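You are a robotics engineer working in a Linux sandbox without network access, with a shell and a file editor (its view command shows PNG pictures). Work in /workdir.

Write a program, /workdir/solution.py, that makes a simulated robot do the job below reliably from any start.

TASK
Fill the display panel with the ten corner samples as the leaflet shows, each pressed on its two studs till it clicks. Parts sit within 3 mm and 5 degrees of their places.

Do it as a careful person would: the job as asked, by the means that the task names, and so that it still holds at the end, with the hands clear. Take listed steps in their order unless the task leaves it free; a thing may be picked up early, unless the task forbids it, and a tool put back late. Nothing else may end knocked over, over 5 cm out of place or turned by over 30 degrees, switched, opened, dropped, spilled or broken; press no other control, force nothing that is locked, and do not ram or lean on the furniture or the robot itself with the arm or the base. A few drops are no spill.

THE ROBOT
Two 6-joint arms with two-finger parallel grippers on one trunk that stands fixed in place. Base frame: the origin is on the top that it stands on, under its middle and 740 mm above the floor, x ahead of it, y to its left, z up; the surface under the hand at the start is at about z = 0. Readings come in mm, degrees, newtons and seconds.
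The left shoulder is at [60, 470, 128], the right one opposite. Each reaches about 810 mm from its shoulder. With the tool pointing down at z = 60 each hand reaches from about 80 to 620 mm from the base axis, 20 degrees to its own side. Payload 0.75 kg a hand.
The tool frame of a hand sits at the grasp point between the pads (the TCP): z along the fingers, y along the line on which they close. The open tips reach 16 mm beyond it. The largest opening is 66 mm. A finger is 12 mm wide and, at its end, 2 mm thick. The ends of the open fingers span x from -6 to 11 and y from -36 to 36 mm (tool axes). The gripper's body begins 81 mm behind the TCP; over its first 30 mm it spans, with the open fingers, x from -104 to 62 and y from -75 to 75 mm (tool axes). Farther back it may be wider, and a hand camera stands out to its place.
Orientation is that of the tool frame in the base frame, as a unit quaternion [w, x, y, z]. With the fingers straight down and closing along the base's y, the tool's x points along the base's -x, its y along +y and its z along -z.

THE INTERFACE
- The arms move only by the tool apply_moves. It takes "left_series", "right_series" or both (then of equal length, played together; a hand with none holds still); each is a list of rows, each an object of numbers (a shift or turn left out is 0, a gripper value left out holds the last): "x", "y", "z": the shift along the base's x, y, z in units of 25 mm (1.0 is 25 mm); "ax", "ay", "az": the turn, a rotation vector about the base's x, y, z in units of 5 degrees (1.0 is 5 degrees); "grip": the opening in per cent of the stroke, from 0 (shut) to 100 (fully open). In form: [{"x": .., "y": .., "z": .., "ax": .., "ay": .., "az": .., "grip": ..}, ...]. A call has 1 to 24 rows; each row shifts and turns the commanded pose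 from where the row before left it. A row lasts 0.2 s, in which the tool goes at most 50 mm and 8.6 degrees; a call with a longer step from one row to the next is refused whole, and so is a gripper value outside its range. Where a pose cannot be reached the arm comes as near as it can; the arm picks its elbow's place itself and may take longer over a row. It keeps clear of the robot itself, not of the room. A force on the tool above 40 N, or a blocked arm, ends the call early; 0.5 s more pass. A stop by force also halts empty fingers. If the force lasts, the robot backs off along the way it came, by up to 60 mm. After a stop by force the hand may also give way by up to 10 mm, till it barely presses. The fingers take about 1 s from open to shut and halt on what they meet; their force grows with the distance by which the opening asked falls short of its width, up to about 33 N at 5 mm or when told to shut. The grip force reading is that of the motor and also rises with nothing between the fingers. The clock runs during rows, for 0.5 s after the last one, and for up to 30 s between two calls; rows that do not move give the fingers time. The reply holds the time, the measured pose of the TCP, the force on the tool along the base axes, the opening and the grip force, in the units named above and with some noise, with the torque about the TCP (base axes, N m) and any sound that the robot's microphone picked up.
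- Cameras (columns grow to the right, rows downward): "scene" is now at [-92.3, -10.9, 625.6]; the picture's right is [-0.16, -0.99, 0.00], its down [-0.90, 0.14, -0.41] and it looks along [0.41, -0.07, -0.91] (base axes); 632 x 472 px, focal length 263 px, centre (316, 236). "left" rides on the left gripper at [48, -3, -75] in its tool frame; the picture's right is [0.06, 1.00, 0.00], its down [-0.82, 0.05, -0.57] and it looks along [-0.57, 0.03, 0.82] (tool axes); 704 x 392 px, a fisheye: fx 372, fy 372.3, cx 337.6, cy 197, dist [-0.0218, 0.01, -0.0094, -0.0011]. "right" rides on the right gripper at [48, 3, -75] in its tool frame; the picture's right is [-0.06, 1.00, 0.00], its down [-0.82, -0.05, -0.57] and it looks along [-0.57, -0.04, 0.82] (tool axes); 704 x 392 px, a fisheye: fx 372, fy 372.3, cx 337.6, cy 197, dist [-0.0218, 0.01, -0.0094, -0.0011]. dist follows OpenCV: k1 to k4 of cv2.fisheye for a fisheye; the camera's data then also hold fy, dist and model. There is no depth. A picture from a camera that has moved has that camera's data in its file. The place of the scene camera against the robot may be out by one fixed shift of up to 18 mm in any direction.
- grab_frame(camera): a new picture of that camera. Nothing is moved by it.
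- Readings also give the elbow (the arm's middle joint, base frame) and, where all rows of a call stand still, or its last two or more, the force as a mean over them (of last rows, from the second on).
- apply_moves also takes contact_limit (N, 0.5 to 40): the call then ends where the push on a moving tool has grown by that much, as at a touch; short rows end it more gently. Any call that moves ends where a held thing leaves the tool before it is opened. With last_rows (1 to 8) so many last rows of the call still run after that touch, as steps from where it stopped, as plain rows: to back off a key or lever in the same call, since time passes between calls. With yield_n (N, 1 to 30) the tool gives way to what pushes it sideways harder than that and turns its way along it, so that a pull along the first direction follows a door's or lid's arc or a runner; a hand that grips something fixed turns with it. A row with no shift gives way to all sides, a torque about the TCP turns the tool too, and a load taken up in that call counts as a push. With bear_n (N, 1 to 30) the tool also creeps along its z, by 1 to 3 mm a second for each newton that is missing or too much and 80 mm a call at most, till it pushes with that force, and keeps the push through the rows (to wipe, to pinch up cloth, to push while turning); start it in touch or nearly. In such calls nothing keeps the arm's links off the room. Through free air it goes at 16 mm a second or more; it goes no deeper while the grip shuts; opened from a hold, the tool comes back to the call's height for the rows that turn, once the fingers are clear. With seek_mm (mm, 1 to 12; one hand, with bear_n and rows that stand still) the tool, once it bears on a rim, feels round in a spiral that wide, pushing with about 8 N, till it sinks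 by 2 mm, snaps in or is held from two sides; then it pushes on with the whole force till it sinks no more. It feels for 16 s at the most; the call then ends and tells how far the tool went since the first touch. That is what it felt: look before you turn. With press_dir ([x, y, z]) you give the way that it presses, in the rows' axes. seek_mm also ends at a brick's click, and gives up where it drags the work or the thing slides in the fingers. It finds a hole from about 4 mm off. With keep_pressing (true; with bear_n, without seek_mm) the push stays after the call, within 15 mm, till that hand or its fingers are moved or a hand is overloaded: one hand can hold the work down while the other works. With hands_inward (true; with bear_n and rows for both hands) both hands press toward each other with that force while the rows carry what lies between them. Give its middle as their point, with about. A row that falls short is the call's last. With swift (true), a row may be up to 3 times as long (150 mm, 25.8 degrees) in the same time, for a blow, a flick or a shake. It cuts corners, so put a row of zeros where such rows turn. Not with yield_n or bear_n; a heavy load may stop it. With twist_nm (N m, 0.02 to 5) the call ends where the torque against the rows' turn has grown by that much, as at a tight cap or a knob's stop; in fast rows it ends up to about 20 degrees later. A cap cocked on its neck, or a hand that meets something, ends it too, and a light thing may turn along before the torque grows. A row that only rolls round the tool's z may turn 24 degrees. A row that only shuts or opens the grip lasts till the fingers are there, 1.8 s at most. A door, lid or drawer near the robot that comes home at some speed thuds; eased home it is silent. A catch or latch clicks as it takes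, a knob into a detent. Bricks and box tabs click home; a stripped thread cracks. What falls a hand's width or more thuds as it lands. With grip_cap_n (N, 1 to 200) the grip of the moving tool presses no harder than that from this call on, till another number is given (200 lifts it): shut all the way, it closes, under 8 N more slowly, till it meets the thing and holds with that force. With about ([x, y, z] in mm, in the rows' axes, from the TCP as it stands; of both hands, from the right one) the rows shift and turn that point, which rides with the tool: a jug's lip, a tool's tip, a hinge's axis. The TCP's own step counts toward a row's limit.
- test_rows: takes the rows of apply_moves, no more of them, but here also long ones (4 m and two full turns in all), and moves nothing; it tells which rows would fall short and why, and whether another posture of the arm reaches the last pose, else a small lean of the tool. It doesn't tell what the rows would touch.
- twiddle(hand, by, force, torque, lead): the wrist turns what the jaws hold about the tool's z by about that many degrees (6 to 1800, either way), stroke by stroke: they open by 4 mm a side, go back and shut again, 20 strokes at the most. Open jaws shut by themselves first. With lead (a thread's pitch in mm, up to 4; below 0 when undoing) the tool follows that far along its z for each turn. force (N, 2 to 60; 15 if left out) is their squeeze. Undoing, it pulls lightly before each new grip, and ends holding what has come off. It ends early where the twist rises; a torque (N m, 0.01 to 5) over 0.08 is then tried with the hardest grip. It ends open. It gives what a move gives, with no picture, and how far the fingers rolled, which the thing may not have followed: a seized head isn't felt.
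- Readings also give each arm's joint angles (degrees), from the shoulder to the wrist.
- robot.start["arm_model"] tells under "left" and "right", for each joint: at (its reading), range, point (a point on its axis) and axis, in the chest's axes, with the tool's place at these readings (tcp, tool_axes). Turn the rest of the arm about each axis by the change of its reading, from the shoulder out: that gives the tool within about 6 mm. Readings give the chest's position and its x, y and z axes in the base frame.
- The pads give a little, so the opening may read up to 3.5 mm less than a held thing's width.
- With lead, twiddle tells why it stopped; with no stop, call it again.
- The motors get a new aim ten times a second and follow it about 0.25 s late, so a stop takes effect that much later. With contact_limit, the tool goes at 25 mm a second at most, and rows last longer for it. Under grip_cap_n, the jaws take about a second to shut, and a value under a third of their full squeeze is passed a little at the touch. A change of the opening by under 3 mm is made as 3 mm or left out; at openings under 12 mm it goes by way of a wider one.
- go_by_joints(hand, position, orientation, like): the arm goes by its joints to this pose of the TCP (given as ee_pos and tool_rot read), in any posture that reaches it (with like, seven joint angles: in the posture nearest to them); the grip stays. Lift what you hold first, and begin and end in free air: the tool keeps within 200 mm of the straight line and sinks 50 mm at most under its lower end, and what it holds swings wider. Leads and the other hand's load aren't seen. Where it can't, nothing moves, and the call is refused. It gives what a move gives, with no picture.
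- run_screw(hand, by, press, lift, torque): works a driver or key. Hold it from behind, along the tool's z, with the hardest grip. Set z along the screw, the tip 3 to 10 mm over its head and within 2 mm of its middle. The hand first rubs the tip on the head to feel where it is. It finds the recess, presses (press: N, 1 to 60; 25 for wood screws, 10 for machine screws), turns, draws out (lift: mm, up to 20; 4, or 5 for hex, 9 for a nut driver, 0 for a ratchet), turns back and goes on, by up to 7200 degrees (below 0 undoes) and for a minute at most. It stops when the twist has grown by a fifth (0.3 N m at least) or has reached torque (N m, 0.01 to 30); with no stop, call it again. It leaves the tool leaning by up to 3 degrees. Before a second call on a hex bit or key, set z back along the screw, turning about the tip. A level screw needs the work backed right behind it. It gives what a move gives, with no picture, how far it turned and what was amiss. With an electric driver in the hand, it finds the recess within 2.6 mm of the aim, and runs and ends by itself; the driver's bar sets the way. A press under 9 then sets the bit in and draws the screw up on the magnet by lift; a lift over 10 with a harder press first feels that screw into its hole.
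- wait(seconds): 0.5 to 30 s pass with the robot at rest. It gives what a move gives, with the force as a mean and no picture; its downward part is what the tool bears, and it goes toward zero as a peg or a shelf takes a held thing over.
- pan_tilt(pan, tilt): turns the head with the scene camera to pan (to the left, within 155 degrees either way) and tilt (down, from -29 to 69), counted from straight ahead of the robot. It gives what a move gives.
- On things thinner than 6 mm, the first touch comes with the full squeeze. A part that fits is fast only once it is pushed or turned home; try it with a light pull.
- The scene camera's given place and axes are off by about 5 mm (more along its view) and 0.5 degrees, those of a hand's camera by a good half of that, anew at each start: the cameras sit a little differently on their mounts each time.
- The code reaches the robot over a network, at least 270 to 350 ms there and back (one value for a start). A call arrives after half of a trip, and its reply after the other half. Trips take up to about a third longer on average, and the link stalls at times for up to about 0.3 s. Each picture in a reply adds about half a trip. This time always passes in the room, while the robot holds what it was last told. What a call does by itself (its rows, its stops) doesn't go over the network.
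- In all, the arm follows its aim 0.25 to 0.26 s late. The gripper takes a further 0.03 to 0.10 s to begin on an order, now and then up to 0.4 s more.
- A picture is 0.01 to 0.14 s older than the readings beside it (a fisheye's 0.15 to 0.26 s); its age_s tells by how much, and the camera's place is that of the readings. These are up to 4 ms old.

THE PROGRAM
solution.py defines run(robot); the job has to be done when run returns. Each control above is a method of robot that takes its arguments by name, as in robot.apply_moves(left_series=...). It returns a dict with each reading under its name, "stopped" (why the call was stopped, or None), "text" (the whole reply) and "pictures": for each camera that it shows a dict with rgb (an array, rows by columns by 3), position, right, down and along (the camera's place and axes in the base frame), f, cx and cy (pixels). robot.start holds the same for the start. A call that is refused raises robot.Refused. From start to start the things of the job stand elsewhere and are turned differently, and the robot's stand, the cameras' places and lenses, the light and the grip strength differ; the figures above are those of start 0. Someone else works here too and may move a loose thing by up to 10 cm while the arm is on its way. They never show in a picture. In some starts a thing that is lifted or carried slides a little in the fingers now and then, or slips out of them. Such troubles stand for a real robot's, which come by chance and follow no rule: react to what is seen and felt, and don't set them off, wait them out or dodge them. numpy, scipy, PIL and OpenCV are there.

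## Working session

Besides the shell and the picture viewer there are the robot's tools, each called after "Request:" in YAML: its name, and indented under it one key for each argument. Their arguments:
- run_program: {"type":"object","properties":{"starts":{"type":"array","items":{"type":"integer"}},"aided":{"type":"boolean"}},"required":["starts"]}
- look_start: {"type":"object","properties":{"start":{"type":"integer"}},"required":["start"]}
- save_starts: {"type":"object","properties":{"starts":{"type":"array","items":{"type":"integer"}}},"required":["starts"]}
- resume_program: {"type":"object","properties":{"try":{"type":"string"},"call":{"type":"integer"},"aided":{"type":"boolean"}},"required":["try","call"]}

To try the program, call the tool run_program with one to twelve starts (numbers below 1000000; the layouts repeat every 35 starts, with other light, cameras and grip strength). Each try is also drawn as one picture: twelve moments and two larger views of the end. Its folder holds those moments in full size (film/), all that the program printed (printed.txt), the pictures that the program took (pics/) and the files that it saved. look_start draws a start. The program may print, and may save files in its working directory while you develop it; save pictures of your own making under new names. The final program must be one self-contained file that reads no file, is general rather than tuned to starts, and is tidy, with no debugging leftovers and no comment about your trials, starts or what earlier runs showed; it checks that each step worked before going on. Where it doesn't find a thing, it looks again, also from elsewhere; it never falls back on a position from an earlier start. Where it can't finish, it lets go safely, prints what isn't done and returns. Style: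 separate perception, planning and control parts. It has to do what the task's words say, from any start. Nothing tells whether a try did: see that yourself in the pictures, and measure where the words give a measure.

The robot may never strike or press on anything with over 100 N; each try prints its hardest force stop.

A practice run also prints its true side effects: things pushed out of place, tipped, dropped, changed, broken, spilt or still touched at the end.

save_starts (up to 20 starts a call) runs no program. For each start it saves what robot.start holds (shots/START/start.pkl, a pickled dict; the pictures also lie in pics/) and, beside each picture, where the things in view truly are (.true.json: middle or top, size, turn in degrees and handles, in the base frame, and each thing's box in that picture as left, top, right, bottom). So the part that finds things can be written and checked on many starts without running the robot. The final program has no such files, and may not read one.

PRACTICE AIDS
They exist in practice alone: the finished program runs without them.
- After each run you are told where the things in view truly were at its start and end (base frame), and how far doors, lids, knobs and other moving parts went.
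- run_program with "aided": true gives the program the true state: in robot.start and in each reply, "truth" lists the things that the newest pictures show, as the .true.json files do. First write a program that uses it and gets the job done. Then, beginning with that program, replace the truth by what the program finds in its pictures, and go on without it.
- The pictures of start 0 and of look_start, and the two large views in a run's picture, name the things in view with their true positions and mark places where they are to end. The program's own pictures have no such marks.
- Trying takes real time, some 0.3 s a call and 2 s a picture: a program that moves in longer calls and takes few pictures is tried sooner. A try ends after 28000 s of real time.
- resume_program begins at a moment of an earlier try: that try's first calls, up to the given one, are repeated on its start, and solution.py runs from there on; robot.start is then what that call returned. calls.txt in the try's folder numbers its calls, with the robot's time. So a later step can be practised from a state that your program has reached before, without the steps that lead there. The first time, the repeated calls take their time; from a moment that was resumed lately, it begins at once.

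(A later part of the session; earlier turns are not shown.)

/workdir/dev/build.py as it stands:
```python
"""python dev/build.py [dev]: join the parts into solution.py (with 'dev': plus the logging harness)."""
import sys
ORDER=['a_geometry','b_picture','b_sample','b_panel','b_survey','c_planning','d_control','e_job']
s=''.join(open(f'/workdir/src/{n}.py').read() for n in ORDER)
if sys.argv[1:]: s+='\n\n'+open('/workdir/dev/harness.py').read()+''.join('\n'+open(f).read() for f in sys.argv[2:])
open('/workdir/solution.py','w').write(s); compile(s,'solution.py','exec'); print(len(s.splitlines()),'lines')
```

```bash
cd /workdir && cat src/c_planning.py
```

```text
# ======================================================================
# Planning
# ======================================================================

# The leaflet's steps in their order: sample, row from the far end, column (1 left, -1 right).
LEAFLET = [("blue", 0, -1), ("gold", 0, 1), ("silver", 1, -1), ("black", 1, 1), ("brown", 2, -1),
           ("red", 2, 1), ("pink", 3, -1), ("white", 3, 1), ("orange", 4, -1), ("green", 4, 1)]

STROKE = 66.0
TIP = 16.5
DETOUR = 30.0
TIP_GAP = 5.0
PRESS_OPENING = 2 * STUD_OFFSET - 3
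DOWN = pose(turn=(0, 180, 0))


@dataclass
class Sample:
    """What is known of a sample. Its place is the best guess; the sure place is where a hand last saw or left it."""
    name: str
    row: int
    column: int
    place: np.ndarray = None
    sure_place: np.ndarray = None
    seated: bool = False
    held: bool = False
    upside_down: bool = False
    stubborn: bool = False
    setbacks: int = 0
    false_places: list = field(default_factory=list)
    tried_grasps: list = field(default_factory=list)

    @property
    def moulding(self):
        return MOULDINGS[self.name].reverse if self.upside_down else MOULDINGS[self.name]

    @property
    def taking_opening(self):
        return self.moulding.width + 14

    @property
    def seat(self):
        """Where the sample belongs, in the panel's frame."""
        return flat_pose(*stud_middle(self.row, self.column), 135) @ pose(-HOLES.mean(0))


class Solids:
    """Boxes with rounded upright edges, to keep clear of."""

    def __init__(self):
        self.backs, self.halves, self.radii = [], [], []

    def add(self, place, low, high, radius=0.0):
        low, high = np.array(low, float), np.array(high, float)
        self.backs.append(invert(place @ pose((low + high) / 2)))
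        self.halves.append((high - low) / 2)
        self.radii.append(radius)

    def add_sample(self, moulding, place):
        self.add(place, (0, 0, 0), (LEG, moulding.width, moulding.height))
        self.add(place, (0, 0, 0), (moulding.width, LEG, moulding.height))

    def localised(self, points):
        """The points in each solid's own frame."""
        backs = np.array(self.backs)
        return points @ backs[:, :3, :3].transpose(0, 2, 1) + backs[:, None, :3, 3]

    def heights(self, points):
        """The top of the highest solid over each point."""
        local, halves = self.localised(points), np.array(self.halves)
        inside = (np.abs(local[..., :2]) <= halves[:, None, :2]).all(2)
        return np.where(inside, points[:, 2] + halves[:, 2:] - local[..., 2], 0).max(0)

    def distances(self, points):
        """From each point to the nearest solid; below zero inside one."""
        out = np.abs(self.localised(points)) - np.array(self.halves)[:, None]
        level = np.linalg.norm(np.maximum(out[..., :2], 0), axis=2) + np.minimum(out[..., :2].max(2), 0)
        level -= np.array(self.radii)[:, None]
        up = out[..., 2]
        return (np.hypot(np.maximum(level, 0), np.maximum(up, 0)) + np.minimum(np.maximum(level, up), 0)).min(0)


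def hand_spheres(opening):
    """The hand as spheres (x, y, z, radius) in the tool's frame; the radii include a safe gap."""
    spheres = []
    for side, behind in product((1, -1), (0, 5, 10, 16, 24, 34, 46, 60, 76)):
        thickness = 2 + 0.4 * behind
        for x, y in product((-6, 0, 6 + min(behind / 6, 5)), (0, thickness)):
            spheres.append((x, side * (opening / 2 + y), TIP - behind, 1.5 + behind / 12))
    spheres += [(x, y, z, 12) for x, y, z in grid((-25, 25), span(75, 25), (-85, -120))]
    spheres += [(x, y, z, 12) for x, y, z in grid((-100, -75, 58), (-20, 20), (-85, -120))]
    return np.array(spheres)


def laden_spheres(moulding, hold):
    """The hand and the sample in it."""
    leg = grid(np.linspace(0, LEG, 7), (0, moulding.width), (0, moulding.height))
    points = transform(invert(hold), np.r_[leg, leg[:, [1, 0, 2]]])
    return np.r_[hand_spheres(moulding.width), np.c_[points, np.full(len(points), 3)]]


def legs_seen_from(eye, place):
    """Points along a sample's legs, carried along the line of sight to where they would be on the board."""
    leg = grid(np.arange(10, LEG, 8), [10], [9])
    sights = transform(place, np.r_[leg, leg[:, [1, 0, 2]]]) - eye
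    return (eye + sights * (BOARD_TOP + 9 - eye[2]) / sights[:, 2:])[:, :2]


@dataclass
class Grasp:
    """Which arm holds a sample, and the tool's pose in the sample's frame."""
    side: str
    hold: np.ndarray
    cost: float


def holds(moulding):
    """Ways to pinch a leg across its width: the tool's pose in the sample's frame, and a cost.

    A flipped hand has its camera over the leg's end, where it sees less of the other leg.
    """
    ways = [(0, lean) for lean in (0, 10, 20, 28)] + [(14, 0), (14, 15), (0, -12)]
    for leg, flipped, (out, lean) in product((0, 1), (False, True), ways):
        along = out + (42 if flipped else moulding.width + 15)
        tips = np.array([along, moulding.width / 2, TIP_GAP + 6 * np.sin(np.radians(abs(lean)))])
        upright = flat_pose(*(tips[[1, 0, 2]] if leg else tips), 90 * leg)
        hold = upright @ pose(turn=(0, lean, 0)) @ pose(turn=(0, 0, 180 * flipped)) @ DOWN @ pose((0, 0, -TIP))
        yield hold, 2.0 * flipped + (lean / 14) ** 2 + out / 3 + 2.0 * (lean < 0)


def drawn_back(tool, distance):
    return tool @ pose((0, 0, -distance))


def hanging(moulding, hold, tool):
    """The hold with which a sample hangs from the pads by its own weight."""
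    middle, down = transform(invert(hold @ PADS), moulding.middle), -tool[2, :3]
    return swung(hold, np.degrees(np.arctan2(middle[0], middle[2]) - np.arctan2(down[0], down[2])))


def laying_hold(hold):
    """The nearest hold with which the hand stays off the board when the sample lies on it."""
    lean = np.degrees(np.arctan2(hold[2, 0], -hold[2, 2]))
    return swung(hold, np.clip(lean, -48, 35) - lean)


class Planner:
    """Chooses grasps and routes, in true poses, that the arms reach and that touch nothing."""

    CARRY = 14.0
    MEETING = (330, 0, 190)

    def __init__(self, calibration, samples):
        self.calibration, self.samples = calibration, samples
        self.board = self.leaflet = None

    def room(self):
        """The zones round the board where things stand, and the robot's own feet."""
        solids, board = Solids(), self.board
        (x, y), far = BOARD_HALF, 900
        solids.add(board, (-far, -far, -50), (far, -y - 158, far))
        solids.add(board, (-55, y + 15, -50), (far, far, 81))
        solids.add(board, (-30, y + 40, -50), (far, far, 105))
        middle, half = (0, LEAFLET_HALF[1] + 100) if self.leaflet is None else (self.leaflet, LEAFLET_HALF[1] + 12)
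        solids.add(board @ pose((x + 17, middle, 0), (0, LEAFLET_LEAN - 2, 0)), (0, -half, -50), (200, half, 300))
        solids.add(np.eye(4), (0, 0, 0), (0, 0, far), 45)
        for linkage in self.calibration.linkages.values():
            foot = pose((*linkage.shoulder[:2], 0))
            solids.add(foot, (-60, -60, 0), (52, 60, 20), 55)
            solids.add(foot, (0, 0, 0), (0, 0, 140), 72)
        return solids

    def solids(self, without=None, loose=True, with_room=True):
        """The table, the board, the panel, the seated samples and the loose ones."""
        solids, panel = self.room() if with_room else Solids(), self.calibration.panel()
        solids.add(np.eye(4), (-900, -900, -50), (900, 900, 0))
        solids.add(self.board, (*-BOARD_HALF, -50), (*BOARD_HALF, 0))
        solids.add(panel, (*-PANEL_HALF, -50), (*PANEL_HALF, 0))
        for sample in self.samples:
            lying = loose and not sample.held and sample.place is not None
            if sample is not without and (sample.seated or lying):
                solids.add_sample(sample.moulding, panel @ sample.seat if sample.seated else sample.place)
        return solids

    def rests(self, sample, place, loose=True):
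        """The ways in which a sample may rest on what is under it, at about this place."""
        moulding, ground, found = sample.moulding, self.solids(sample, loose, with_room=False), []
        level = flat_pose(*transform(place, moulding.middle)[:2], 0, yaw_of(place))
        sole = moulding.sole() - moulding.middle * (1, 1, 0)
        for shift in ((0, 0, 0), (8, 0, 0), (-8, 0, 0), (0, 8, 0), (0, -8, 0)):
            heights = ground.heights(transform(level, sole + shift))
            plane = linprog((0, 0, 1), -np.c_[sole[:, :2], np.ones(len(sole))], -heights, bounds=(None, None)).x
            if all(np.abs((plane - other) * (20, 20, 1)).max() > 1.5 for other in found):
                found.append(plane)
        corner = pose(-moulding.middle * (1, 1, 0))
        return [level @ pose((0, 0, z), np.degrees(np.arctan([along_y, -along_x, 0]))) @ corner
                for along_x, along_y, z in found]

    def depths(self, sample, place):
        """How deep a sample's underside would be in what is known to be there: board, panel and seated samples."""
        sole = transform(place, sample.moulding.sole())
        return self.solids(loose=False, with_room=False).heights(sole) - sole[:, 2]

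    def is_above_ground(self, sample, place):
        return np.percentile(self.depths(sample, place), 90) < 9

    def on_ground(self, sample, place):
        """A place that is measured as sunk in the ground is so by the arm's error; planning lifts it out."""
        return raised(place, max(0, np.median(self.depths(sample, place))))

    def come_to_rest(self, sample, sighted, eye):
        """How a sample rests that an eye has sighted as if it lay at the board's level."""
        ground, sight = self.solids(loose=False, with_room=False), eye - transform(sighted, sample.moulding.middle)
        for height in (32, 24, 16, 8, 0, -BOARD_TOP):
            place = shifted(sighted, sight * height / sight[2])
            if np.percentile(ground.heights(transform(place, sample.moulding.sole())), 70) > place[2, 3] - 4:
                break
        return self.rests(sample, place, loose=False)[0]

    def assign(self, sightings, eye):
        """Give each loose sample its surest sighting.

        One counts for more near the sample's last place, and for less where it was looked for in vain
        or where it covers another sample.
        """
        def worth(option):
            merit, _, _, legs = option
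            return merit - 0.35 * (np.linalg.norm(legs[:, None] - taken, axis=2).min(1, initial=99) < 12).mean()

        def distance(legs, place):
            return np.linalg.norm(legs - legs_seen_from(eye, place), axis=1).mean()

        loose = {sample.name: sample for sample in self.samples if not sample.seated}
        seats = [self.calibration.panel() @ sample.seat for sample in self.samples if sample.seated]
        taken, options = np.reshape([legs_seen_from(eye, seat) for seat in seats], (-1, 2)), []
        for merit, name, place in sightings:
            sample, legs = loose[name], legs_seen_from(eye, place)
            last = sample.place if sample.sure_place is None else sample.sure_place
            if last is not None:
                merit += 0.15 * np.exp(-(distance(legs, last) / 140) ** 2)
            merit -= 0.2 * sum(distance(legs, other) < 15 for other in sample.false_places)
            options.append((merit, sample, place, legs))
        for sample in loose.values():
            sample.place = None
        while options and worth(best := max(options, key=worth)) > 0.2:
            _, sample, place, legs = best
            sample.place, taken = self.come_to_rest(sample, place, eye), np.r_[taken, legs]
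            options = [option for option in options if option[1] is not sample]

    def clearance(self, solids, side, tool, spheres):
        """The least gap that the arm and these spheres, which ride with the tool, leave.

        It is counted in mm at the fingertips, and in coarser units farther back, where the safe gap is wider.
        """
        linkage = self.calibration.linkages[side]
        joints = linkage.joints(tool)
        _, points, _ = linkage.chain(joints)
        corner = transform(pose(linkage.shoulder, (0, 0, joints[0])) @ pose(turn=(0, joints[1], 0)), (0, 0, 300))
        centres = np.vstack([transform(tool, spheres[:, :3]), corner, points[2], points[4]])
        radii = np.r_[spheres[:, 3], 58, 58, 58]
        return ((solids.distances(centres) - radii) / np.clip(radii / 3, 1, 4)).min()

    def margin(self, side, *tools):
        linkage = self.calibration.linkages[side]
        return min(linkage.margin(self.calibration.read_joints(side, tool)) for tool in tools)

    def carry_height(self):
        """How high a carried sample's underside goes."""
        tops = [sample.moulding.height for sample in self.samples if sample.seated]
        return PANEL_TOP + max(tops, default=STUD_HEIGHT) + self.CARRY

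    @staticmethod
    def viewpoint(tool):
        """Where the hand's camera sees the sample that the tool is to take."""
        return raised(tool @ pose((15, 0, 0)), 50)

    def viewing_opening(self, sample, side, tool):
        """The fingers open wide to clear the camera's view, unless it is tight there."""
        roomy = self.clearance(self.solids(), side, self.viewpoint(tool), hand_spheres(STROKE)) > 3
        return STROKE if roomy else sample.taking_opening

    def stand_cost(self, solids, side, tool, opening, *also):
        """How tight it is to stand at a pose and above it; infinite where it can't be done."""
        margin = self.margin(side, tool, *also)
        if margin < 3:
            return np.inf
        gap = min(self.clearance(solids, side, where, hand_spheres(opening)) for where in (tool, *also))
        return np.inf if gap < -1.5 else 3 * max(0, 1 - margin / 14) ** 2 + 2 * max(0, 1 - gap / 2)

    def taking_cost(self, solids, sample, side, tool):
        return self.stand_cost(solids, side, tool, sample.taking_opening, raised(tool, 25), self.viewpoint(tool))

    def leaving_cost(self, solids, sample, side, tool):
        return self.stand_cost(solids, side, tool, sample.moulding.width + 5, raised(tool, 36))

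    def grasps(self, sample, place):
        """The grasps that take a sample at a place, best first. One that can't seat it counts as a detour."""
        solids, seat, found = self.solids(sample), self.calibration.panel() @ sample.seat, []
        place = self.on_ground(sample, place)
        for side, (hold, cost) in product(self.calibration.linkages, holds(sample.moulding)):
            cost += self.taking_cost(solids, sample, side, place @ hold)
            cost += 4 * sum(tried.side == side and apart(tried.hold, hold) < 15 for tried in sample.tried_grasps)
            if np.isfinite(cost):
                cost += min(self.leaving_cost(solids, sample, side, seat @ hold), DETOUR)
                found.append(Grasp(side, hold, cost))
        return sorted(found, key=lambda grasp: grasp.cost)

    def can_take(self, sample, side, hold):
        tool = self.on_ground(sample, sample.place) @ hold
        return np.isfinite(self.taking_cost(self.solids(sample), sample, side, tool))

    def can_seat(self, sample, side, hold):
        seat = raised(self.calibration.panel() @ sample.seat, 3)
        return np.isfinite(self.leaving_cost(self.solids(sample), sample, side, seat @ hold))

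    def pressing_pose(self, sample, rolls):
        """The arm and pose with which a fingertip rests on the sample over each stud. Rolls: each arm's last joint."""
        middle = stud_middle(sample.row, sample.column) + (2, 0, sample.moulding.height)
        solids, found = self.solids(sample), []
        for side, yaw in product(rolls, (0, 180)):
            tool = self.calibration.panel() @ flat_pose(*middle, yaw) @ DOWN @ pose((-3, 0, -TIP))
            roll = abs(self.calibration.read_joints(side, tool)[5] - rolls[side])
            reach = np.linalg.norm(tool[:3, 3] - self.calibration.linkages[side].shoulder)
            cost = self.stand_cost(solids, side, raised(tool, 8), PRESS_OPENING) + roll / 180 + reach / 40
            found.append((cost, side, tool))
        return min(found, key=itemgetter(0))[1:]

    def spare_place(self, sample, side, hold):
        """A free place on the board where a held sample can be put down and then be taken to its seat.

        Failing that, the place from which it was taken.
        """
        solids, moulding, places = self.solids(sample), sample.moulding, []
        for x, y, yaw in grid(span(105, 35), np.r_[220:400:35, -220:-400:-35], span(165, 15)):
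            place = self.board @ flat_pose(x, y, 0, 135 + yaw) @ pose(-moulding.middle * (1, 1, 0))
            places.append((abs(yaw) / 3 + abs(y) / 10 + abs(x) / 10 + 30 * (y * sample.column < 0), place))
        for _, place in sorted(places, key=lambda pair: pair[0]):
            rim = transform(place, moulding.sole()[::7])
            if solids.heights(rim).min() < BOARD_TOP - 1 or solids.distances(rim + (0, 0, 16)).min() < 15.5:
                continue
            if self.leaving_cost(solids, sample, side, raised(place, 3) @ hold) < 3:
                if any(grasp.cost < 6 for grasp in self.grasps(sample, place)):
                    return place
        return self.rests(sample, sample.place)[0]

    def meeting(self, sample, giver, given, taker):
        """How to pass a sample over: the place of its reverse between the hands, and the taker's hold on that.

        The sample stands on edge and faces the taker, who grips the leg that the giver leaves free.
        """
        reverse, solids = sample.moulding.reverse, self.solids(sample)
        given, seat = reverse.flip @ given, self.calibration.panel() @ sample.seat
        facing = pose(turn=(-90 * np.sign(self.calibration.linkages[taker].shoulder[1]), 0, 0))
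        free = [(cost + min(self.leaving_cost(solids, sample, taker, seat @ hold), 5), hold)
                for hold, cost in holds(reverse) if abs(hold[:3, 1] @ given[:3, 1]) < 0.5]
        found = []
        for yaw, roll in product(span(15, 15), span(180, 20)):
            place = flat_pose(*self.MEETING, yaw) @ facing @ flat_pose(0, 0, 0, roll) @ pose(-reverse.middle)
            giving = self.stand_cost(solids, giver, place @ given, STROKE, drawn_back(place @ given, 70))
            for cost, hold in sorted(free, key=itemgetter(0))[:4]:
                cost += self.stand_cost(solids, taker, place @ hold, STROKE, drawn_back(place @ hold, 70))
                found.append((giving + cost + abs(yaw) / 15 - 2 * place[2, :2].sum(), place, hold))
        return min(found, key=itemgetter(0))[1:]

    def route(self, side, start, goal, spheres, least_height):
        """Poses that lead from start to goal: up, across, if need be by way of the open board, and down."""
        linkage, solids = self.calibration.linkages[side], self.solids()
        hub = transform(self.board, (-20, 220 * np.sign(linkage.shoulder[1]), 0))
        best, widest = None, -np.inf
        for extra, share in product((0, 30, 70), (None, 0.5, 0.0, 1.0)):
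            ends = [raised(end, max(0, least_height + extra - end[2, 3])) for end in (start, goal)]
            stops = list(ends)
            if share is not None:
                first, last = (self.calibration.read_joints(side, end) for end in ends)
                stops.insert(1, self.over_hub(side, first + share * (last - first), (*hub[:2], least_height + extra)))
            gap = min(self.leg_clearance(solids, side, a, b, spheres) for a, b in zip(stops, stops[1:]))
            if gap > widest + 0.5 or best is None:
                best, widest = stops, gap
            if gap > 2:
                break
        return best + [goal]

    def over_hub(self, side, joints, position):
        """An upright tool at a position, with its roll joint as in this posture."""
        linkage = self.calibration.linkages[side]
        upright = linkage.joints(frame(DOWN[:3, :3], position))
        return self.calibration.true_tool(side, linkage.tool(np.r_[upright[:5], joints[5]]))

    def leg_clearance(self, solids, side, start, goal, spheres):
        linkage = self.calibration.linkages[side]
        first, last = (self.calibration.read_joints(side, end) for end in (start, goal))
        gap = np.inf
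        for read in linkage.between(first, last, 12, 30):
            if linkage.margin(linkage.joints(read)) < -4:
                return -99
            gap = min(gap, self.clearance(solids, side, self.calibration.true_tool(side, read), spheres))
        return gap
```

```bash
cd /workdir && cat src/d_control.py; cat dev/flip.py dev/drop.py dev/harness.py
```

```text
# ======================================================================
# Control
# ======================================================================

class Setback(Exception):
    """A step did not work out."""


class Link:
    """Passes calls to the robot, hands the readings to both arms and listens.

    A sample snaps as it clicks home, and pops if it comes loose again.
    """

    def __init__(self, robot):
        self.robot, self.snaps, self.pops = robot, 0, 0
        self.arms = {side: Arm(self, side, robot.start) for side in ("left", "right")}

    def call(self, name, **arguments):
        try:
            reply = getattr(self.robot, name)(**arguments)
        except self.robot.Refused as refusal:
            raise Setback(f"{name} was refused: {refusal}") from None
        heard = str(reply.get("heard", ""))
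        self.snaps += heard.count("snap")
        self.pops += heard.count("pop")
        if "t" in reply:
            for arm in self.arms.values():
                arm.absorb(reply)
        return reply

    def picture(self, camera):
        return Picture(self.call("grab_frame", camera=camera)["pictures"][camera])


class Arm:
    """Moves one arm in read poses, making up for the sag and friction of its joints."""

    ROW_SHIFT, ROW_TURN, ROWS = 45.0, 8.2, 24
    FRICTION = np.array([0.15, 0.55, 0.30, 0.25, 0.22, 0.25])
    NEAR = np.array([0.04, 0.08, 0.08, 0.10, 0.10, 0.15])
    SAG = np.array([0.0, -0.8, -1.2, 0.0, 0.0, 0.0])
    GIVE = np.array([0.13, 0.13, 0.13, 0.5, 0.5, 0.5])

    def __init__(self, link, side, start):
        self.link, self.side = link, side
        self.linkage = Linkage(start["arm_model"][side], np.array(start["chest position"]))
        self.bias = np.zeros(6)
        self.absorb(start)
        self.lose_step()

    def absorb(self, reply):
        """Keep this arm's readings from a reply."""
        w, x, y, z = reply[self.side + "_tool_rot"]
        self.read = frame(Rotation.from_quat([x, y, z, w]).as_matrix(), reply[self.side + "_ee_pos"])
        self.joints = self.linkage.joints(self.read)
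        self.force = np.array(reply.get(self.side + "_mean force", reply[self.side + "_contact_force"]))
        self.width = reply[self.side + "_width"]
        self.stopped = reply["stopped"]
        if not self.stopped and self.side + " hand out of reach" in reply["text"]:
            self.stopped = "the pose is out of reach"
        if self.stopped:
            self.lose_step()

    def lose_step(self):
        """The robot's commanded pose is no longer known exactly."""
        self.command, self.in_step = self.resting(), False

    def resting(self):
        """The command that just holds the arm where it is."""
        return self.linkage.tool(self.joints + self.sag(self.joints))

    def sag(self, joints):
        return self.SAG * self.linkage.loads(joints) + self.bias

    @staticmethod
    def row(start, goal, count):
        """One of so many equal rows from start to goal."""
        values = np.r_[(goal - start)[:3, 3] / 25, step_of(goal @ invert(start))[3:] / 5] / count
        return dict(zip(("x", "y", "z", "ax", "ay", "az"), values.tolist()))

    def rows(self, start, goal, pace):
        shift, turn = np.linalg.norm((goal - start)[:3, 3]), np.linalg.norm(step_of(goal @ invert(start))[3:])
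        count = int(max(1, np.ceil(shift / pace), np.ceil(turn / self.ROW_TURN)))
        return [self.row(start, goal, count) for _ in range(count)]

    def send(self, commands=(), opening=None, rest=0, pace=ROW_SHIFT, **options):
        """Lead the command through these poses; False if the robot stopped on the way."""
        self.resync()
        rows = []
        for goal in commands:
            rows += self.rows(self.command, goal, pace)
            self.command = goal
        rows += [{} for _ in range(rest)]
        if opening is not None:
            rows = rows or [{}]
            rows[0]["grip"] = float(np.clip(100 * opening / STROKE, 0, 100))
        for first in range(0, len(rows), self.ROWS):
            self.link.call("apply_moves", **{self.side + "_series": rows[first:first + self.ROWS]}, **options)
            if self.stopped:
                break
        if "bear_n" in options:
            self.lose_step()
        return not self.stopped

    def resync(self):
        """Where the robot's commanded pose isn't known, set it to one that keeps the arm where it is."""
        if self.in_step:
            return
        self.bias = np.zeros(6)
        goal = self.resting()
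        x, y, z, w = Rotation.from_matrix(goal[:3, :3]).as_quat().tolist()
        like = np.insert(self.joints * self.linkage.signs, 2, 0).tolist()
        with suppress(Setback):
            self.link.call("go_by_joints", hand=self.side, position=goal[:3, 3].tolist(), orientation=[w, x, y, z],
                           like=like)
            self.command, self.in_step = goal, not self.stopped

    def aim(self, joints, start):
        """The command that brings the joints from start to these angles."""
        way = np.clip((joints - start) / self.NEAR / 3, -1, 1)
        return joints + self.sag(joints) + self.FRICTION * way

    def learn(self, before):
        """After a free move, see how far the joints rest from their commands."""
        lag = self.linkage.joints(self.command) - self.joints - self.sag(self.joints)
        moved = self.joints - before
        friction = np.where(np.abs(moved) > 3 * self.NEAR, self.FRICTION * np.sign(moved),
                            np.clip(lag, -self.FRICTION, self.FRICTION))
        self.bias = np.clip(self.bias + 0.6 * (lag - friction), -1.2, 1.2)

    def travel(self, goals, opening=None, rest=1, **options):
        """Go through read poses in straight lines, turning the way that the joints allow."""
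        self.resync()
        commands, start, first = [], self.joints, self.linkage.joints(self.command)
        self.bias *= np.exp(-np.abs(self.linkage.joints(goals[-1]) - start).max() / 60)
        for goal in goals:
            before, joints = start, np.clip(self.linkage.joints(goal), *(self.linkage.limits + (1.5, -1.5)).T)
            last = self.aim(joints, start)
            commands += self.linkage.between(first, last, 24, 135)
            start, first = joints, last
        arrived = self.send(commands, opening, rest, **options)
        if arrived:
            self.learn(before)
        return arrived

    def settle(self, goal, across, up, tries, **options):
        """Correct until the read pose is this near to the goal."""
        for _ in range(tries):
            shift = (goal - self.read)[:3, 3]
            turn = np.linalg.norm(step_of(goal @ invert(self.read))[3:])
            if np.hypot(*shift[:2]) < across and abs(shift[2]) < up and turn < 0.8:
                break
            if not self.travel([goal], **options):
                return False
        return True

    def reaches(self, goals):
        """Whether the robot can follow these read poses, without moving it."""
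        rows, last = [], self.command
        for goal in goals:
            joints = self.linkage.joints(goal)
            for between in self.linkage.between(self.linkage.joints(last), joints + self.sag(joints), 45, 300):
                rows, last = rows + [self.row(last, between, 1)], between
        try:
            return "fall short" not in self.link.call("test_rows", **{self.side + "_series": rows})["text"]
        except Setback:
            return True

    def pushing(self, joints, force):
        """The command with which the arm, held at these angles, exerts this force."""
        torques = self.linkage.torques(joints, force)
        return self.linkage.tool(joints + self.sag(joints) + self.GIVE * torques
                                 + self.FRICTION * np.clip(torques, -1, 1))


class Hand:
    """An arm and its camera, moved in true poses. A move that is stopped raises a Setback."""

    TOUCH = 16

    def __init__(self, arm, planner):
        self.arm, self.side, self.planner, self.calibration = arm, arm.side, planner, planner.calibration
        self.outward = np.sign(arm.linkage.shoulder[1])
        self.sample = self.in_view = self.white = None
        self.parked = False

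    @property
    def hold(self):
        """The tool's pose in the frame of the held sample, which is in_view in the camera's frame."""
        return invert(self.calibration.mount(self.side) @ self.in_view)

    @hold.setter
    def hold(self, hold):
        self.in_view = invert(hold @ self.calibration.mount(self.side))

    @property
    def grips(self):
        """Whether the opening says that the sample is still between the fingers."""
        return self.sample is not None and self.arm.width > self.sample.moulding.width - 5

    @property
    def tool(self):
        return self.calibration.true_tool(self.side, self.arm.read)

    def read(self, tool):
        return self.calibration.read_tool(self.side, tool)

    def check(self, arrived):
        self.parked = False
        if not arrived:
            raise Setback(f"the {self.side} hand was stopped: {self.arm.stopped}")

    def look(self):
        picture = self.arm.link.picture(self.side)
        picture.cover_fingers(self.calibration.mount(self.side), self.arm.width + 0.8 * bool(self.sample))
        return picture

    def route(self, goal, height):
        spheres = laden_spheres(self.sample.moulding, self.hold) if self.sample else hand_spheres(STROKE)
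        return [self.read(stop) for stop in self.planner.route(self.side, self.tool, goal, spheres, height)]

    def go(self, goal, height=95.0, opening=None):
        """Travel to a pose, crossing at this height or above."""
        self.check(self.arm.travel(self.route(goal, height), opening, rest=2))

    def is_near(self, goal):
        """Whether a short move leads to a pose, short of the joints' stops and without the wrist unwinding."""
        joints = self.calibration.read_joints(self.side, goal)
        return abs(joints[5] - self.arm.joints[5]) < 90 and self.arm.linkage.margin(joints) > 0

    def read_near(self, goal):
        if not self.is_near(goal):
            raise Setback(f"the {self.side} arm is at the end of its reach")
        return self.read(goal)

    def move(self, goal, **options):
        self.check(self.arm.travel([self.read_near(goal)], **options))

    def settle(self, goal, across, up, tries, **options):
        self.check(self.arm.settle(self.read_near(goal), across, up, tries, **options))

    def reach_down(self, goal):
        """Lower the open fingers on either side of a sample's leg, stopping at a touch."""
        self.move(goal, pace=10, contact_limit=self.TOUCH)
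        if self.tool[2, 3] - goal[2, 3] < 7:
            self.settle(goal, 2.5, 2, 3, contact_limit=self.TOUCH)
        if (np.abs(step_of(invert(goal) @ self.tool)[:3]) > (7, 5.5, 5)).any():
            raise Setback("the fingers don't get down beside it")

    def seek(self):
        """Let the robot feel for the studs."""
        self.arm.send(rest=6, bear_n=12, seek_mm=3, press_dir=[0, 0, -1])

    def push(self, goal, force, pace=8.0):
        """Lean downward with this force on what holds the tool up at this pose."""
        joints = self.calibration.read_joints(self.side, goal)
        self.check(self.arm.send([self.arm.pushing(joints, (0, 0, -force))], rest=1, pace=pace))

    def lower_onto(self, goal):
        """Come down gently till the tool bears on what holds it up at about this pose."""
        for force in (6, 12, 18):
            self.push(goal, force, pace=4)
            if self.arm.force[2] > 5:
                break

    def press(self, goal, most, give=np.inf):
        """Press harder and harder, till it clicks, the push is this hard, or the tool has sunk this far."""
        snaps, height = self.arm.link.snaps, self.arm.read[2, 3]
        for force in range(18, 70, 6):
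            self.push(goal, force)
            if self.arm.link.snaps > snaps or self.arm.force[2] > most or height - self.arm.read[2, 3] > give:
                break

    def ease_off(self):
        self.arm.send([self.arm.resting()], rest=1, pace=15)

    def grip(self, sample):
        """Shut the fingers on a sample at its place."""
        self.check(self.arm.send(opening=0))
        if not sample.moulding.width - 3.5 < self.arm.width < sample.moulding.width + 1.5:
            raise Setback("the fingers missed it")
        self.sample, self.hold, sample.held = sample, invert(sample.place) @ self.tool, True

    def forget_sample(self):
        """The sample has left the fingers, and lies somewhere below them."""
        if self.sample:
            below = self.planner.rests(self.sample, self.tool @ invert(self.hold))[0]
            self.sample.place = self.sample.sure_place = below
            self.sample.held, self.sample = False, None

    def rise(self, height, opening=None):
        """Go straight up, out of any contact."""
        arm, top = self.arm, self.arm.read[2, 3] + height
        self.parked = False
        for _ in range(3):
            arm.travel([raised(arm.read, top - arm.read[2, 3])], opening, pace=20)
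            if arm.read[2, 3] > top - 10:
                break

    def release(self, wider=0):
        """Let go and rise, opening no wider than close neighbours allow."""
        opening = self.arm.width + 6 + wider
        self.ease_off()
        self.arm.send(opening=opening)
        self.forget_sample()
        self.rise(40, opening=opening + 4)

    def lay_down(self, goal):
        """Lower the held sample till it lies, with the tool at about this pose, and let go."""
        if self.grips:
            with suppress(Setback):
                self.move(raised(goal, 8), pace=15)
                self.push(goal, 4)
        self.release(wider=4)

    def back_off(self):
        """Open a little and draw back along the fingers."""
        self.parked = False
        self.arm.send(opening=self.arm.width + 14)
        self.arm.travel([drawn_back(self.arm.read, 70)], pace=20)

    def park(self):
        """Get out of the way of the other arm and of the head's camera; a held sample stays low."""
        if self.parked:
            return
        if self.sample:
            lowest = transform(self.tool @ invert(self.hold), self.sample.moulding.sole())[:, 2].min()
            height = max(self.planner.carry_height() + self.tool[2, 3] - lowest, 190 * np.hypot(*self.tool[:2, 2]))
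            self.go(frame(self.tool[:3, :3], transform(self.planner.board, (0, 280 * self.outward, height))), height)
        else:
            self.go(shifted(DOWN, (300, 400 * self.outward, 230)), opening=STROKE)
        self.parked = True
# practice only: turns samples upside down and lays them on the board; the program is told so (or not)
_flipped=set(); _get=Job.get_hold
def get_flip(j,s):
    if s.name in _flipped or s.name not in FLIP_NAMES: return _get(j,s)
    if not s.held:
        if s.place is None: j.survey(s)
        j.take(s)
    if not s.upside_down: j.turn_over(j.holder())
    j.put_down(j.holder()); _flipped.add(s.name); R.say('  FLIPPED',s.name,brief(s.name))
    if FLIP_FORGET: s.upside_down=False
    raise Setback('staged')
Job.get_hold=get_flip
FLIP_NAMES,FLIP_FORGET=list(MOULDINGS),False
# practice only: lets samples go in mid-carry, to exercise the recovery
_carry=Job.carry
_dropped=set()
def carry_drop(j,hand,place):
    s=hand.sample; rng=np.random.default_rng([int(abs(R.start['left_ee_pos'][0]*1000+R.start['right_ee_pos'][2]*10)),len(s.name),s.row])
    if s.name in _dropped or rng.random()>DROP_SHARE or apart(place,j.seat_of(s))>5: return _carry(j,hand,place)
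    _dropped.add(s.name)
    over=raised(place,j.planner.carry_height()-place[2,3])@hand.hold; arm=hand.arm
    keep=arm.send; left=rng.uniform(*DROP_LEFT)
    def send(commands=(),opening=None,rest=0,pace=45,**o):
        arm.send=keep; rows=[]; P=[]
        for g in commands:
            new=arm.rows(arm.command,g,pace); P+=[arm.command[:3,3]+(g-arm.command)[:3,3]*(k+1)/len(new) for k in range(len(new))]; rows+=new; arm.command=g
        d=np.linalg.norm((np.array(P)-P[-1])[:,:2],axis=1); k=int(np.argmax(d<=left+45))
        rows[k]['grip']=55.; rows=rows[:k+2]
        for f in range(0,len(rows),24): j.link.call('apply_moves',**{hand.side+'_series':rows[f:f+24]})
        j.link.call('apply_moves',**{hand.side+'_series':[{'grip':0}]}); arm.lose_step()
        R.say('  DROPPED',s.name,round(left),brief(s.name),'w',arm.width); arm.stopped='let go'; return False
    arm.send=send
    _carry(j,hand,place)
Job.carry=carry_drop
DROP_SHARE,DROP_LEFT=0.55,(10,130)
import pickle, time, traceback
np.set_printoptions(precision=1,suppress=True,linewidth=220)
class Spy:
    def __init__(s,robot):
        s.robot=robot; s.start=robot.start; s.Refused=robot.Refused; s.log=[('start',{},robot.start)]; s.last=robot.start; s.out=open('trace.txt','w',buffering=1); s.job=None; s.t0=time.time()
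    def __getattr__(s,n):
        f=getattr(s.robot,n)
        def g(**k):
            if s.job: s.note(snap=snapshot(s.job))
            r=f(**k); s.log.append((n,dict(k),r))
            if 'left_ee_pos' in r: s.last=r
            if r.get('stopped') or r.get('heard') or 'short' in r['text']: s.say('   !',n,(r.get('stopped') or '')[:110],r.get('heard') or '',[v for k,v in r.items() if 'short' in k or 'reach' in k] or '')
            return r
        return g
    def say(s,*a): print(f"{len(s.log)-1:3} {s.last['t']:5.0f}",*a,file=s.out)
    def truth(s,n):
        for t in s.log[-1][2].get('truth',[]):
            if t['name'].startswith(n): return t
    def note(s,**k): s.log[-1][1].update(k)
def brief(n):
    t=R.truth(n); return t and (t['centre'],t['yaw'],t['tilt'],t['foot_top_z'])
def wrap(cls,name,after):
    f=getattr(cls,name)
    def g(*a,**k):
        try: r=f(*a,**k)
        except Setback as e:
            if not hasattr(e,'told'): R.say('SETBACK in',name,str(e)[:150]); e.told=1
            raise
        except Exception as e:
            if not hasattr(e,'told'): R.say('EXC',traceback.format_exc()); e.told=1
            raise
        after(r,*a,**k); return r
    setattr(cls,name,g)
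def mid(s): return np.r_[transform(s.place,s.moulding.middle),yaw_of(s.place),tilt_of(s.place)] if s.place is not None else None
def on_obs(r,c,side,p,seated=(),*a):
    R.note(camera=c.camera(side,p),panel=c.panel(),panel_fit=r and r.placed,seated=[(next(n for n,m in MOULDINGS.items() if m is a),b) for a,b in seated]); R.obs=r and (r.count,round(float(r.support),2))
    if not r or r.support<.65 or R.job.planner.board is None or not any(s.place is not None for s in R.job.samples): R.say('  panel',side,R.obs,c.state[48:],c.state[c.BLOCK[side]][18:21],brief('display') and brief('display')[:2])
def on_lying(r,v,camera,guess,*a):
    n=next(n for n,m in MOULDINGS.items() if v.moulding in (m,m.reverse)); R.note(kind='lying',name=n,reverse=v.moulding is not MOULDINGS[n],camera=camera,guess=guess,placed=v.fit.placed,clear=v.picture.clear>0)
    q=camera@v.fit.placed
    if r is None or v.fit.support<.72 or a[0]>10: R.say('  lying',n,r is not None,round(v.fit.support,2),v.fit.count,'moved',step_of(pose(-v.moulding.middle)@invert(guess)@q@pose(v.moulding.middle)),'z,tilt',np.r_[transform(q,v.moulding.middle)[2]-v.moulding.height/2,tilt_of(q)],brief(n))
def on_held(r,v,mount,hold):
    n=next(n for n,m in MOULDINGS.items() if v.moulding in (m,m.reverse)); R.note(kind='held',name=n,reverse=v.moulding is not MOULDINGS[n],mount=mount,hold=hold,placed=v.fit.placed,clear=v.picture.clear>0)
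    d=step_of(mount@v.fit.placed@hold)
    if r is None or v.fit.support<.7 or np.abs(d).max()>2: R.say('  held',r is not None,round(v.fit.support,2),v.fit.count,'slid',d)
def on_tumbled(r,v,camera,guess,*a):
    n=next(n for n,m in MOULDINGS.items() if v.moulding in (m,m.reverse)); R.note(kind='lying',name=n,reverse=v.moulding is not MOULDINGS[n],camera=camera,guess=guess,placed=v.fit.placed,clear=v.picture.clear>0); q=camera@v.fit.placed
    R.say('  tumbled',n,r is not None,round(v.fit.support,2),v.fit.count,'at',np.r_[transform(q,v.moulding.middle),yaw_of(q),tilt_of(q)],brief(n))
wrap(SampleView,'tumbled',on_tumbled)
wrap(SampleView,'anywhere',lambda r,v,*a:R.say('  anywhere',r is not None and np.r_[transform(r,v.moulding.middle),yaw_of(r),tilt_of(r)]))
wrap(Calibration,'observe',on_obs); wrap(SampleView,'lying',on_lying); wrap(SampleView,'held',on_held)
wrap(Job,'measure',lambda r,j,h,p,s,g,reach,t:(r[0]<25 and reach>10) and R.say('  evidence',s.name,round(r[0],1)))
wrap(Job,'choose_grasp',lambda r,j,s:R.say('==',s.name,r[0].side,'at',mid(s),'hold',r[1][:3,3],'lean',round(180-tilt_of(r[1])),'flipped',bool(r[1][:2,0].sum()>0),'UPSIDE'*s.upside_down))
wrap(Job,'survey',lambda r,j,s:(R.note(kind='survey',head_error=j.head_error,board=j.planner.board,panel=j.calibration.panel()),R.say('survey',[x.name for x in j.samples if not x.seated and x.place is None],j.calibration.state[48:])))
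wrap(Job,'sight_holes',lambda r,j,h:R.say('  holes',r.ravel(),R.obs,'F',h.arm.force))
wrap(Hand,'press',lambda r,h,*a,**k:R.say('  press',h.side,'in grip' if h.sample else 'tips',R.job.clicked(),h.arm.force,'w',h.arm.width))
wrap(Job,'sits_on_studs',lambda r,*a:r or R.say('  not on studs'))
wrap(Job,'take',lambda r,j,s:j.holder() and R.say('  took gap',transform(j.holder().hold,(0,0,TIP)),'w',j.holder().arm.width))
wrap(Job,'mount',lambda r,j,s:R.say('  done',s.name,j.calibration.state[48:],brief(s.name),brief('display'),'real',round(time.time()-R.t0)))
for _n in ('prepare','recover','withdraw'): wrap(Job,_n,lambda *a:0)
wrap(Hand,'seek',lambda r,h:R.say('  seek F',h.arm.force,h.arm.in_step))
wrap(Job,'put_down',lambda r,j,h:R.say('  put down'))
wrap(Job,'turn_over',lambda r,j,h:R.say('  turned over',j.holder().sample.name,brief(j.holder().sample.name),'gap',transform(j.holder().hold,(0,0,TIP)),'w',j.holder().arm.width))
wrap(SampleView,'offered',lambda r,v,c,g:(R.note(kind='offered',camera=c,guess=g),R.say('  offered',r is not None and step_of(pose(-v.moulding.middle)@invert(g)@r@pose(v.moulding.middle)))))
wrap(Planner,'meeting',lambda r,p,s,a,g,b:R.say('  meeting',a,p.calibration.read_joints(a,r[0]@s.moulding.flip@g),b,p.calibration.read_joints(b,r[0]@r[1]),r[1][:3,3],round(180-tilt_of(r[1]))))
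plain_run=run
def run(robot):
    global R
    R=Spy(robot)
    try: plain_run(R)
    except Exception: R.say(traceback.format_exc()); raise
    finally: R.say('snaps',R.job.link.snaps,'pops',R.job.link.pops); R.say('end real',round(time.time()-R.t0)); pickle.dump(R.log,open('log.pkl','wb'))
def snapshot(j):
    c=j.calibration
    return dict(state=c.state.copy(),cov=c.covariance.copy(),last=dict(c.last_joints),board=j.planner.board,head_error=j.head_error,
        samples=[(s.place,s.seated) for s in j.samples],hands={k:(h.sample and h.sample.name,h.in_view,h.white,h.arm.command,h.arm.in_step,h.arm.bias.copy(),h.parked) for k,h in j.hands.items()})
_init=Job.__init__
def _i(j,robot):
    _init(j,robot); R.job=j
Job.__init__=_i
```

```bash
cd /workdir && sed -i 's/def carry_drop(j,hand,place):/def carry_drop(j,hand,place,hold):/; s/return _carry(j,hand,place)/return _carry(j,hand,place,hold)/; s/    _carry(j,hand,place)$/    _carry(j,hand,place,hold)/' dev/drop.py && cat dev/short.py && python dev/build.py dev dev/flip.py && tail -3 solution.py && cat src/b_picture.py
```

```text
# practice only: stops early
Job.ATTEMPTS=4
_do=Job.do
def _mount(j,s,_m=Job.mount):
    if s.name=='red': raise SystemError('enough')
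    return _m(j,s)
Job.mount=_mount
_run2=run
def run(robot):
    with suppress(SystemError): _run2(robot)
2289 lines
    raise Setback('staged')
Job.get_hold=get_flip
FLIP_NAMES,FLIP_FORGET=list(MOULDINGS),False


# ======================================================================
# Perception: pictures and model fitting
# ======================================================================

class Picture:
    """A camera's picture with its lens model and its read pose."""

    # A finger's outline as the hand's camera sees it, in the tool's frame, with y counted from its pad.
    FINGER = np.array([(8, 0, 16.6), (-1.5, 0, 16.3), (-25, 6, -45), (-30, 7, -60), (-30, 120, -60),
                       (20, 120, -36), (20, 22, -35), (18.5, 22, -33)])

    def __init__(self, data):
        self.rgb = np.ascontiguousarray(data["rgb"], np.uint8)
        self.focal = np.array([data["f"], data.get("fy", data["f"])], np.float32)
        self.centre = np.array([data["cx"], data["cy"]], np.float32)
        self.fisheye = np.array(data["dist"], np.float32) if data.get("model") == "fisheye" else None
        left, _, right = np.linalg.svd(np.array([data["right"], data["down"], data["along"]]).T)
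        self.camera = frame(left @ right, data["position"])
        self.smooth = cv2.GaussianBlur(self.rgb.astype(np.float32), (0, 0), 0.7) + 10
        self.tone = np.log(self.smooth)
        self.clear = np.ones(self.rgb.shape[:2], np.float32)

    def project(self, points):
        """The pixels of points given in the camera's frame."""
        across, depth = points[..., :2], points[..., 2:]
        if self.fisheye is None:
            return across / np.maximum(depth, 1) * self.focal + self.centre
        radius = np.hypot(across[..., :1], across[..., 1:]) + 1e-6
        angle = np.minimum(np.arctan2(radius, depth), 1.3)
        k, square = self.fisheye, angle * angle
        bent = angle * (1 + square * (k[0] + square * (k[1] + square * (k[2] + square * k[3]))))
        return across * (bent / radius) * self.focal + self.centre

    def cover(self, outline, margin):
        """Mark what lies within an outline (points in the camera's frame) as hidden."""
        pixels = self.project(np.linspace(outline, np.roll(outline, -1, 0), 8, axis=1).reshape(-1, 3))
        pixels = np.round(pixels).astype(np.int32)
        cv2.fillPoly(self.clear, [pixels], 0)
        cv2.polylines(self.clear, [pixels], True, 0, 2 * margin + 1)

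    def cover_fingers(self, mount, opening):
        for side in (1, -1):
            self.cover(transform(invert(mount), (self.FINGER + (0, opening / 2, 0)) * (1, side, 1)), 4)
        self.clear[cv2.dilate((cv2.medianBlur(self.rgb, 5).max(2) < 3).astype(np.uint8), np.ones((9, 9))) > 0] = 0

    def without(self, samples):
        """This picture with samples, each a moulding and its pose in the camera's frame, marked as hidden."""
        rest = copy(self)
        rest.clear = self.clear.copy()
        for moulding, placed in samples:
            for piece in np.round(self.project(transform(placed, moulding.pieces))).astype(np.int32):
                cv2.fillConvexPoly(rest.clear, cv2.convexHull(piece), 0)
        return rest

    def colours(self, points):
        """The colours at points in the camera's frame: brightness, red over green and green over blue."""
        return look_up(self.tone, self.project(points)) @ np.float32([[1 / 3, 1, 0], [1 / 3, -1, 1], [1 / 3, 0, -1]])

    def shows(self, points):
        return look_up(self.clear, self.project(points)) > 0.99


def look_up(image, pixels):
    """An image's values at these pixels; zero outside it."""
    flat = np.asarray(pixels, np.float32).reshape(-1, 2)
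    width = 4096
    padded = np.full((len(flat) // width + 1, width, 2), -9, np.float32)
    padded.reshape(-1, 2)[:len(flat)] = flat
    values = cv2.remap(image, padded, None, cv2.INTER_LINEAR)
    return values.reshape(-1, *image.shape[2:])[:len(flat)].reshape(pixels.shape[:-1] + image.shape[2:])


@dataclass
class Matches:
    """Model points, the pixels where they were seen, and the directions in which that counts."""
    points: np.ndarray
    pixels: np.ndarray
    normals: np.ndarray
    weights: np.ndarray

    def __add__(self, other):
        return Matches(*(np.concatenate([a, b]) for a, b in zip(vars(self).values(), vars(other).values())))

    def errors(self, picture, placed):
        return ((picture.project(transform(placed, self.points)) - self.pixels) * self.normals).sum(1)


@dataclass
class Fit:
    """A thing's pose in a camera's frame, how well it is known, and which of its model's points were found."""
    placed: np.ndarray
    information: np.ndarray
    points: np.ndarray
    agreed: np.ndarray

    @property
    def count(self):
        return int(self.agreed.sum())

    @property
    def support(self):
        return self.count / max(len(self.agreed), 1)


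def cross_sections(picture, image, placed, points, tangents, reach):
    """Cut an image across model lines; each cut is a mean over a short piece of its line."""
    pixels = picture.project(transform(placed, points))
    along = picture.project(transform(placed, points + tangents)) - pixels
    normals = unit(along)[:, ::-1] * (-1, 1)
    offsets = span(reach, 0.5)
    cuts = pixels[:, None] + normals[:, None] * offsets[:, None]
    values = np.mean([look_up(image, cuts + share * along[:, None]) for share in (-1, -0.5, 0, 0.5, 1)], 0)
    return pixels, normals, offsets, values


def nearest_peaks(response, offsets, least):
    """For each cut, the offset and height of the peak that is strong and near its middle."""
    before, here, after = response[:, :-2], response[:, 1:-1], response[:, 2:]
    nearness = np.exp(-(offsets[1:-1] / offsets[-1]) ** 2 * 1.5)
    merit = np.where((here >= before) & (here > after), here / (here + 2 * least) * nearness, 0)
    best = np.arange(len(response)), merit.argmax(1)
    a, b, c = before[best], here[best], after[best]
    offset = offsets[1:-1][best[1]] + 0.25 * (a - c) / np.minimum(a - 2 * b + c, -1e-9)
    found = (merit[best] > 0) & (b > least)
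    return np.where(found, offset, 0), np.where(found, b, 0)


def contrast(steps):
    """The size of steps in tone; a change of colour counts for more than one of brightness."""
    grey = steps.mean(-1)
    return np.sqrt(grey ** 2 + 3 * ((steps - grey[..., None]) ** 2).sum(-1))


def match_edges(picture, placed, points, tangents, reach, least=0.012):
    """Match model edges with steps of brightness or colour."""
    pixels, normals, offsets, cuts = cross_sections(picture, picture.smooth, placed, points, tangents, reach + 1)
    steps = (cuts[:, 2:] - cuts[:, :-2]) / (cuts.mean(1, keepdims=True) + 1)
    offset, height = nearest_peaks(contrast(steps), offsets[1:-1], least)
    return Matches(points, pixels + normals * offset[:, None], normals, height / (height + 2 * least))


def fit_pose(picture, match, start, expected, covariance, reaches, noise=0.5):
    """Refine a pose against a picture, near an expected pose, matching within ever smaller reaches."""
    placed, prior = start, np.linalg.inv(covariance)
    for reach in reaches:
        matches = match(placed, reach)
        scale = max(reach / 4, 0.6)
        for _ in range(3):
            errors = matches.errors(picture, placed)
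            slopes = jacobian(lambda step: matches.errors(picture, placed @ step_pose(step)), np.zeros(6))
            weights = matches.weights / (1 + (errors / scale) ** 2) ** 2 / max(noise, scale / 2) ** 2
            information = slopes.T @ (slopes * weights[:, None])
            pull = slopes.T @ (weights * errors) + prior @ step_of(invert(expected) @ placed)
            placed = placed @ step_pose(-np.linalg.solve(information + prior, pull))
    agreed = (matches.weights > 0) & (np.abs(matches.errors(picture, placed)) < 1.0)
    return Fit(placed, information, matches.points, agreed)


class EdgeView:
    """Finds things in one picture by the edges of their models. Poses are in the camera's frame."""

    DIRECTIONS = 12

    def __init__(self, picture, spacing, shrink, blur):
        self.picture, self.spacing, self.shrink = picture, spacing, shrink
        right, down = (cv2.Sobel(picture.tone, -1, *order, scale=1 / 8) for order in ((1, 0), (0, 1)))
        xx, yy, both = (self.shrunk(contrast(slope) ** 2) for slope in (right, down, right + down))
        angles = np.arange(self.DIRECTIONS, dtype=np.float32)[:, None, None] * np.float32(np.pi / self.DIRECTIONS)
        cos, sin = np.cos(angles), np.sin(angles)
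        steps = np.sqrt(np.maximum(xx * cos ** 2 + yy * sin ** 2 + (both - xx - yy) * cos * sin, 0))
        steps = np.maximum(steps - 1.5 * np.roll(steps, self.DIRECTIONS // 2, 0), 0)
        steps = steps / (steps + 0.03) * self.shrunk(picture.clear)
        self.steps = np.vstack([cv2.GaussianBlur(layer, (0, 0), blur / shrink) for layer in steps])

    def shrunk(self, image):
        return cv2.resize(image, None, fx=1 / self.shrink, fy=1 / self.shrink, interpolation=cv2.INTER_AREA)

    def scores(self, model, placed, shifts):
        """How well a model's edges fit at a pose that is moved by each of these shifts."""
        points, tangents, weights = model.edges(invert(placed)[:3, 3], 2.5 * self.spacing)
        points, tangents = transform(placed, points), tangents @ placed[:3, :3].T
        along = self.picture.project(points + tangents) - self.picture.project(points)
        layers = np.round(np.arctan2(along[:, 0], -along[:, 1]) / np.pi * self.DIRECTIONS) % self.DIRECTIONS
        pixels = self.picture.project((points + shifts[:, None]).astype(np.float32))
        clear = look_up(self.picture.clear, pixels) * weights
        pixels = (pixels + 0.5) / self.shrink - 0.5
        pixels[..., 1] += layers * (len(self.steps) // self.DIRECTIONS)
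        return (look_up(self.steps, pixels) * clear).sum(1) / (clear.sum(1) + 0.25 * weights.sum())

    def search(self, model, poses, shifts, count=1):
        """The best few of these poses, each moved by the shift that suits it best, with their scores."""
        found = []
        for placed in poses:
            scores = self.scores(model, placed, shifts)
            found.append((scores.max(), shifted(placed, shifts[scores.argmax()])))
        return sorted(found, key=lambda pair: -pair[0])[:count]

    def fit(self, model, start, covariance, reaches):
        """Refine a pose; the covariance, in the model's frame, says how it may differ."""
        def match(placed, reach):
            points, tangents, weights = model.edges(invert(placed)[:3, 3], self.spacing)
            seen = self.picture.shows(transform(placed, points))
            matches = match_edges(self.picture, placed, points[seen], tangents[seen], reach)
            matches.weights *= weights[seen]
            return matches
        return fit_pose(self.picture, match, start, start, covariance, reaches)


class Slab:
    """The rectangular top of a board with a rim, round the origin of its frame."""

    def __init__(self, half, rim):
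        self.rectangles = [half, half - rim]

    def edges(self, eye, spacing):
        edges = []
        for (x, y), side in product(self.rectangles, (1, -1)):
            edges += [(side * x, t, 0, 0, spacing / 3, 0) for t in span(y - 3 * spacing, 3 * spacing)]
            edges += [(t, side * y, 0, spacing / 3, 0, 0) for t in span(x - 3 * spacing, 3 * spacing)]
        return np.array(edges)[:, :3], np.array(edges)[:, 3:], np.ones(len(edges))


class Fingertips:
    """The outline of both fingers' ends as the hand's camera sees it, in the tool's frame."""

    LINES = np.array([[(12, 9, 0), (9.4, 3, 14)],
                      [(7.5, 0.3, 17.2), (0, 0.3, 17.2)],
                      [(-2.5, 0.5, 14), (-7.6, 1.9, 0)]])

    def __init__(self, opening):
        self.lines = np.vstack([(self.LINES + (0, opening / 2, 0)) * (1, side, 1) for side in (1, -1)])

    def edges(self, eye, spacing):
        starts, ends = self.lines.transpose(1, 0, 2)
        points = np.linspace(starts, ends, 8, axis=1).reshape(-1, 3)
        return points, np.repeat((ends - starts) / 20, 8, axis=0), np.ones(len(points))
```

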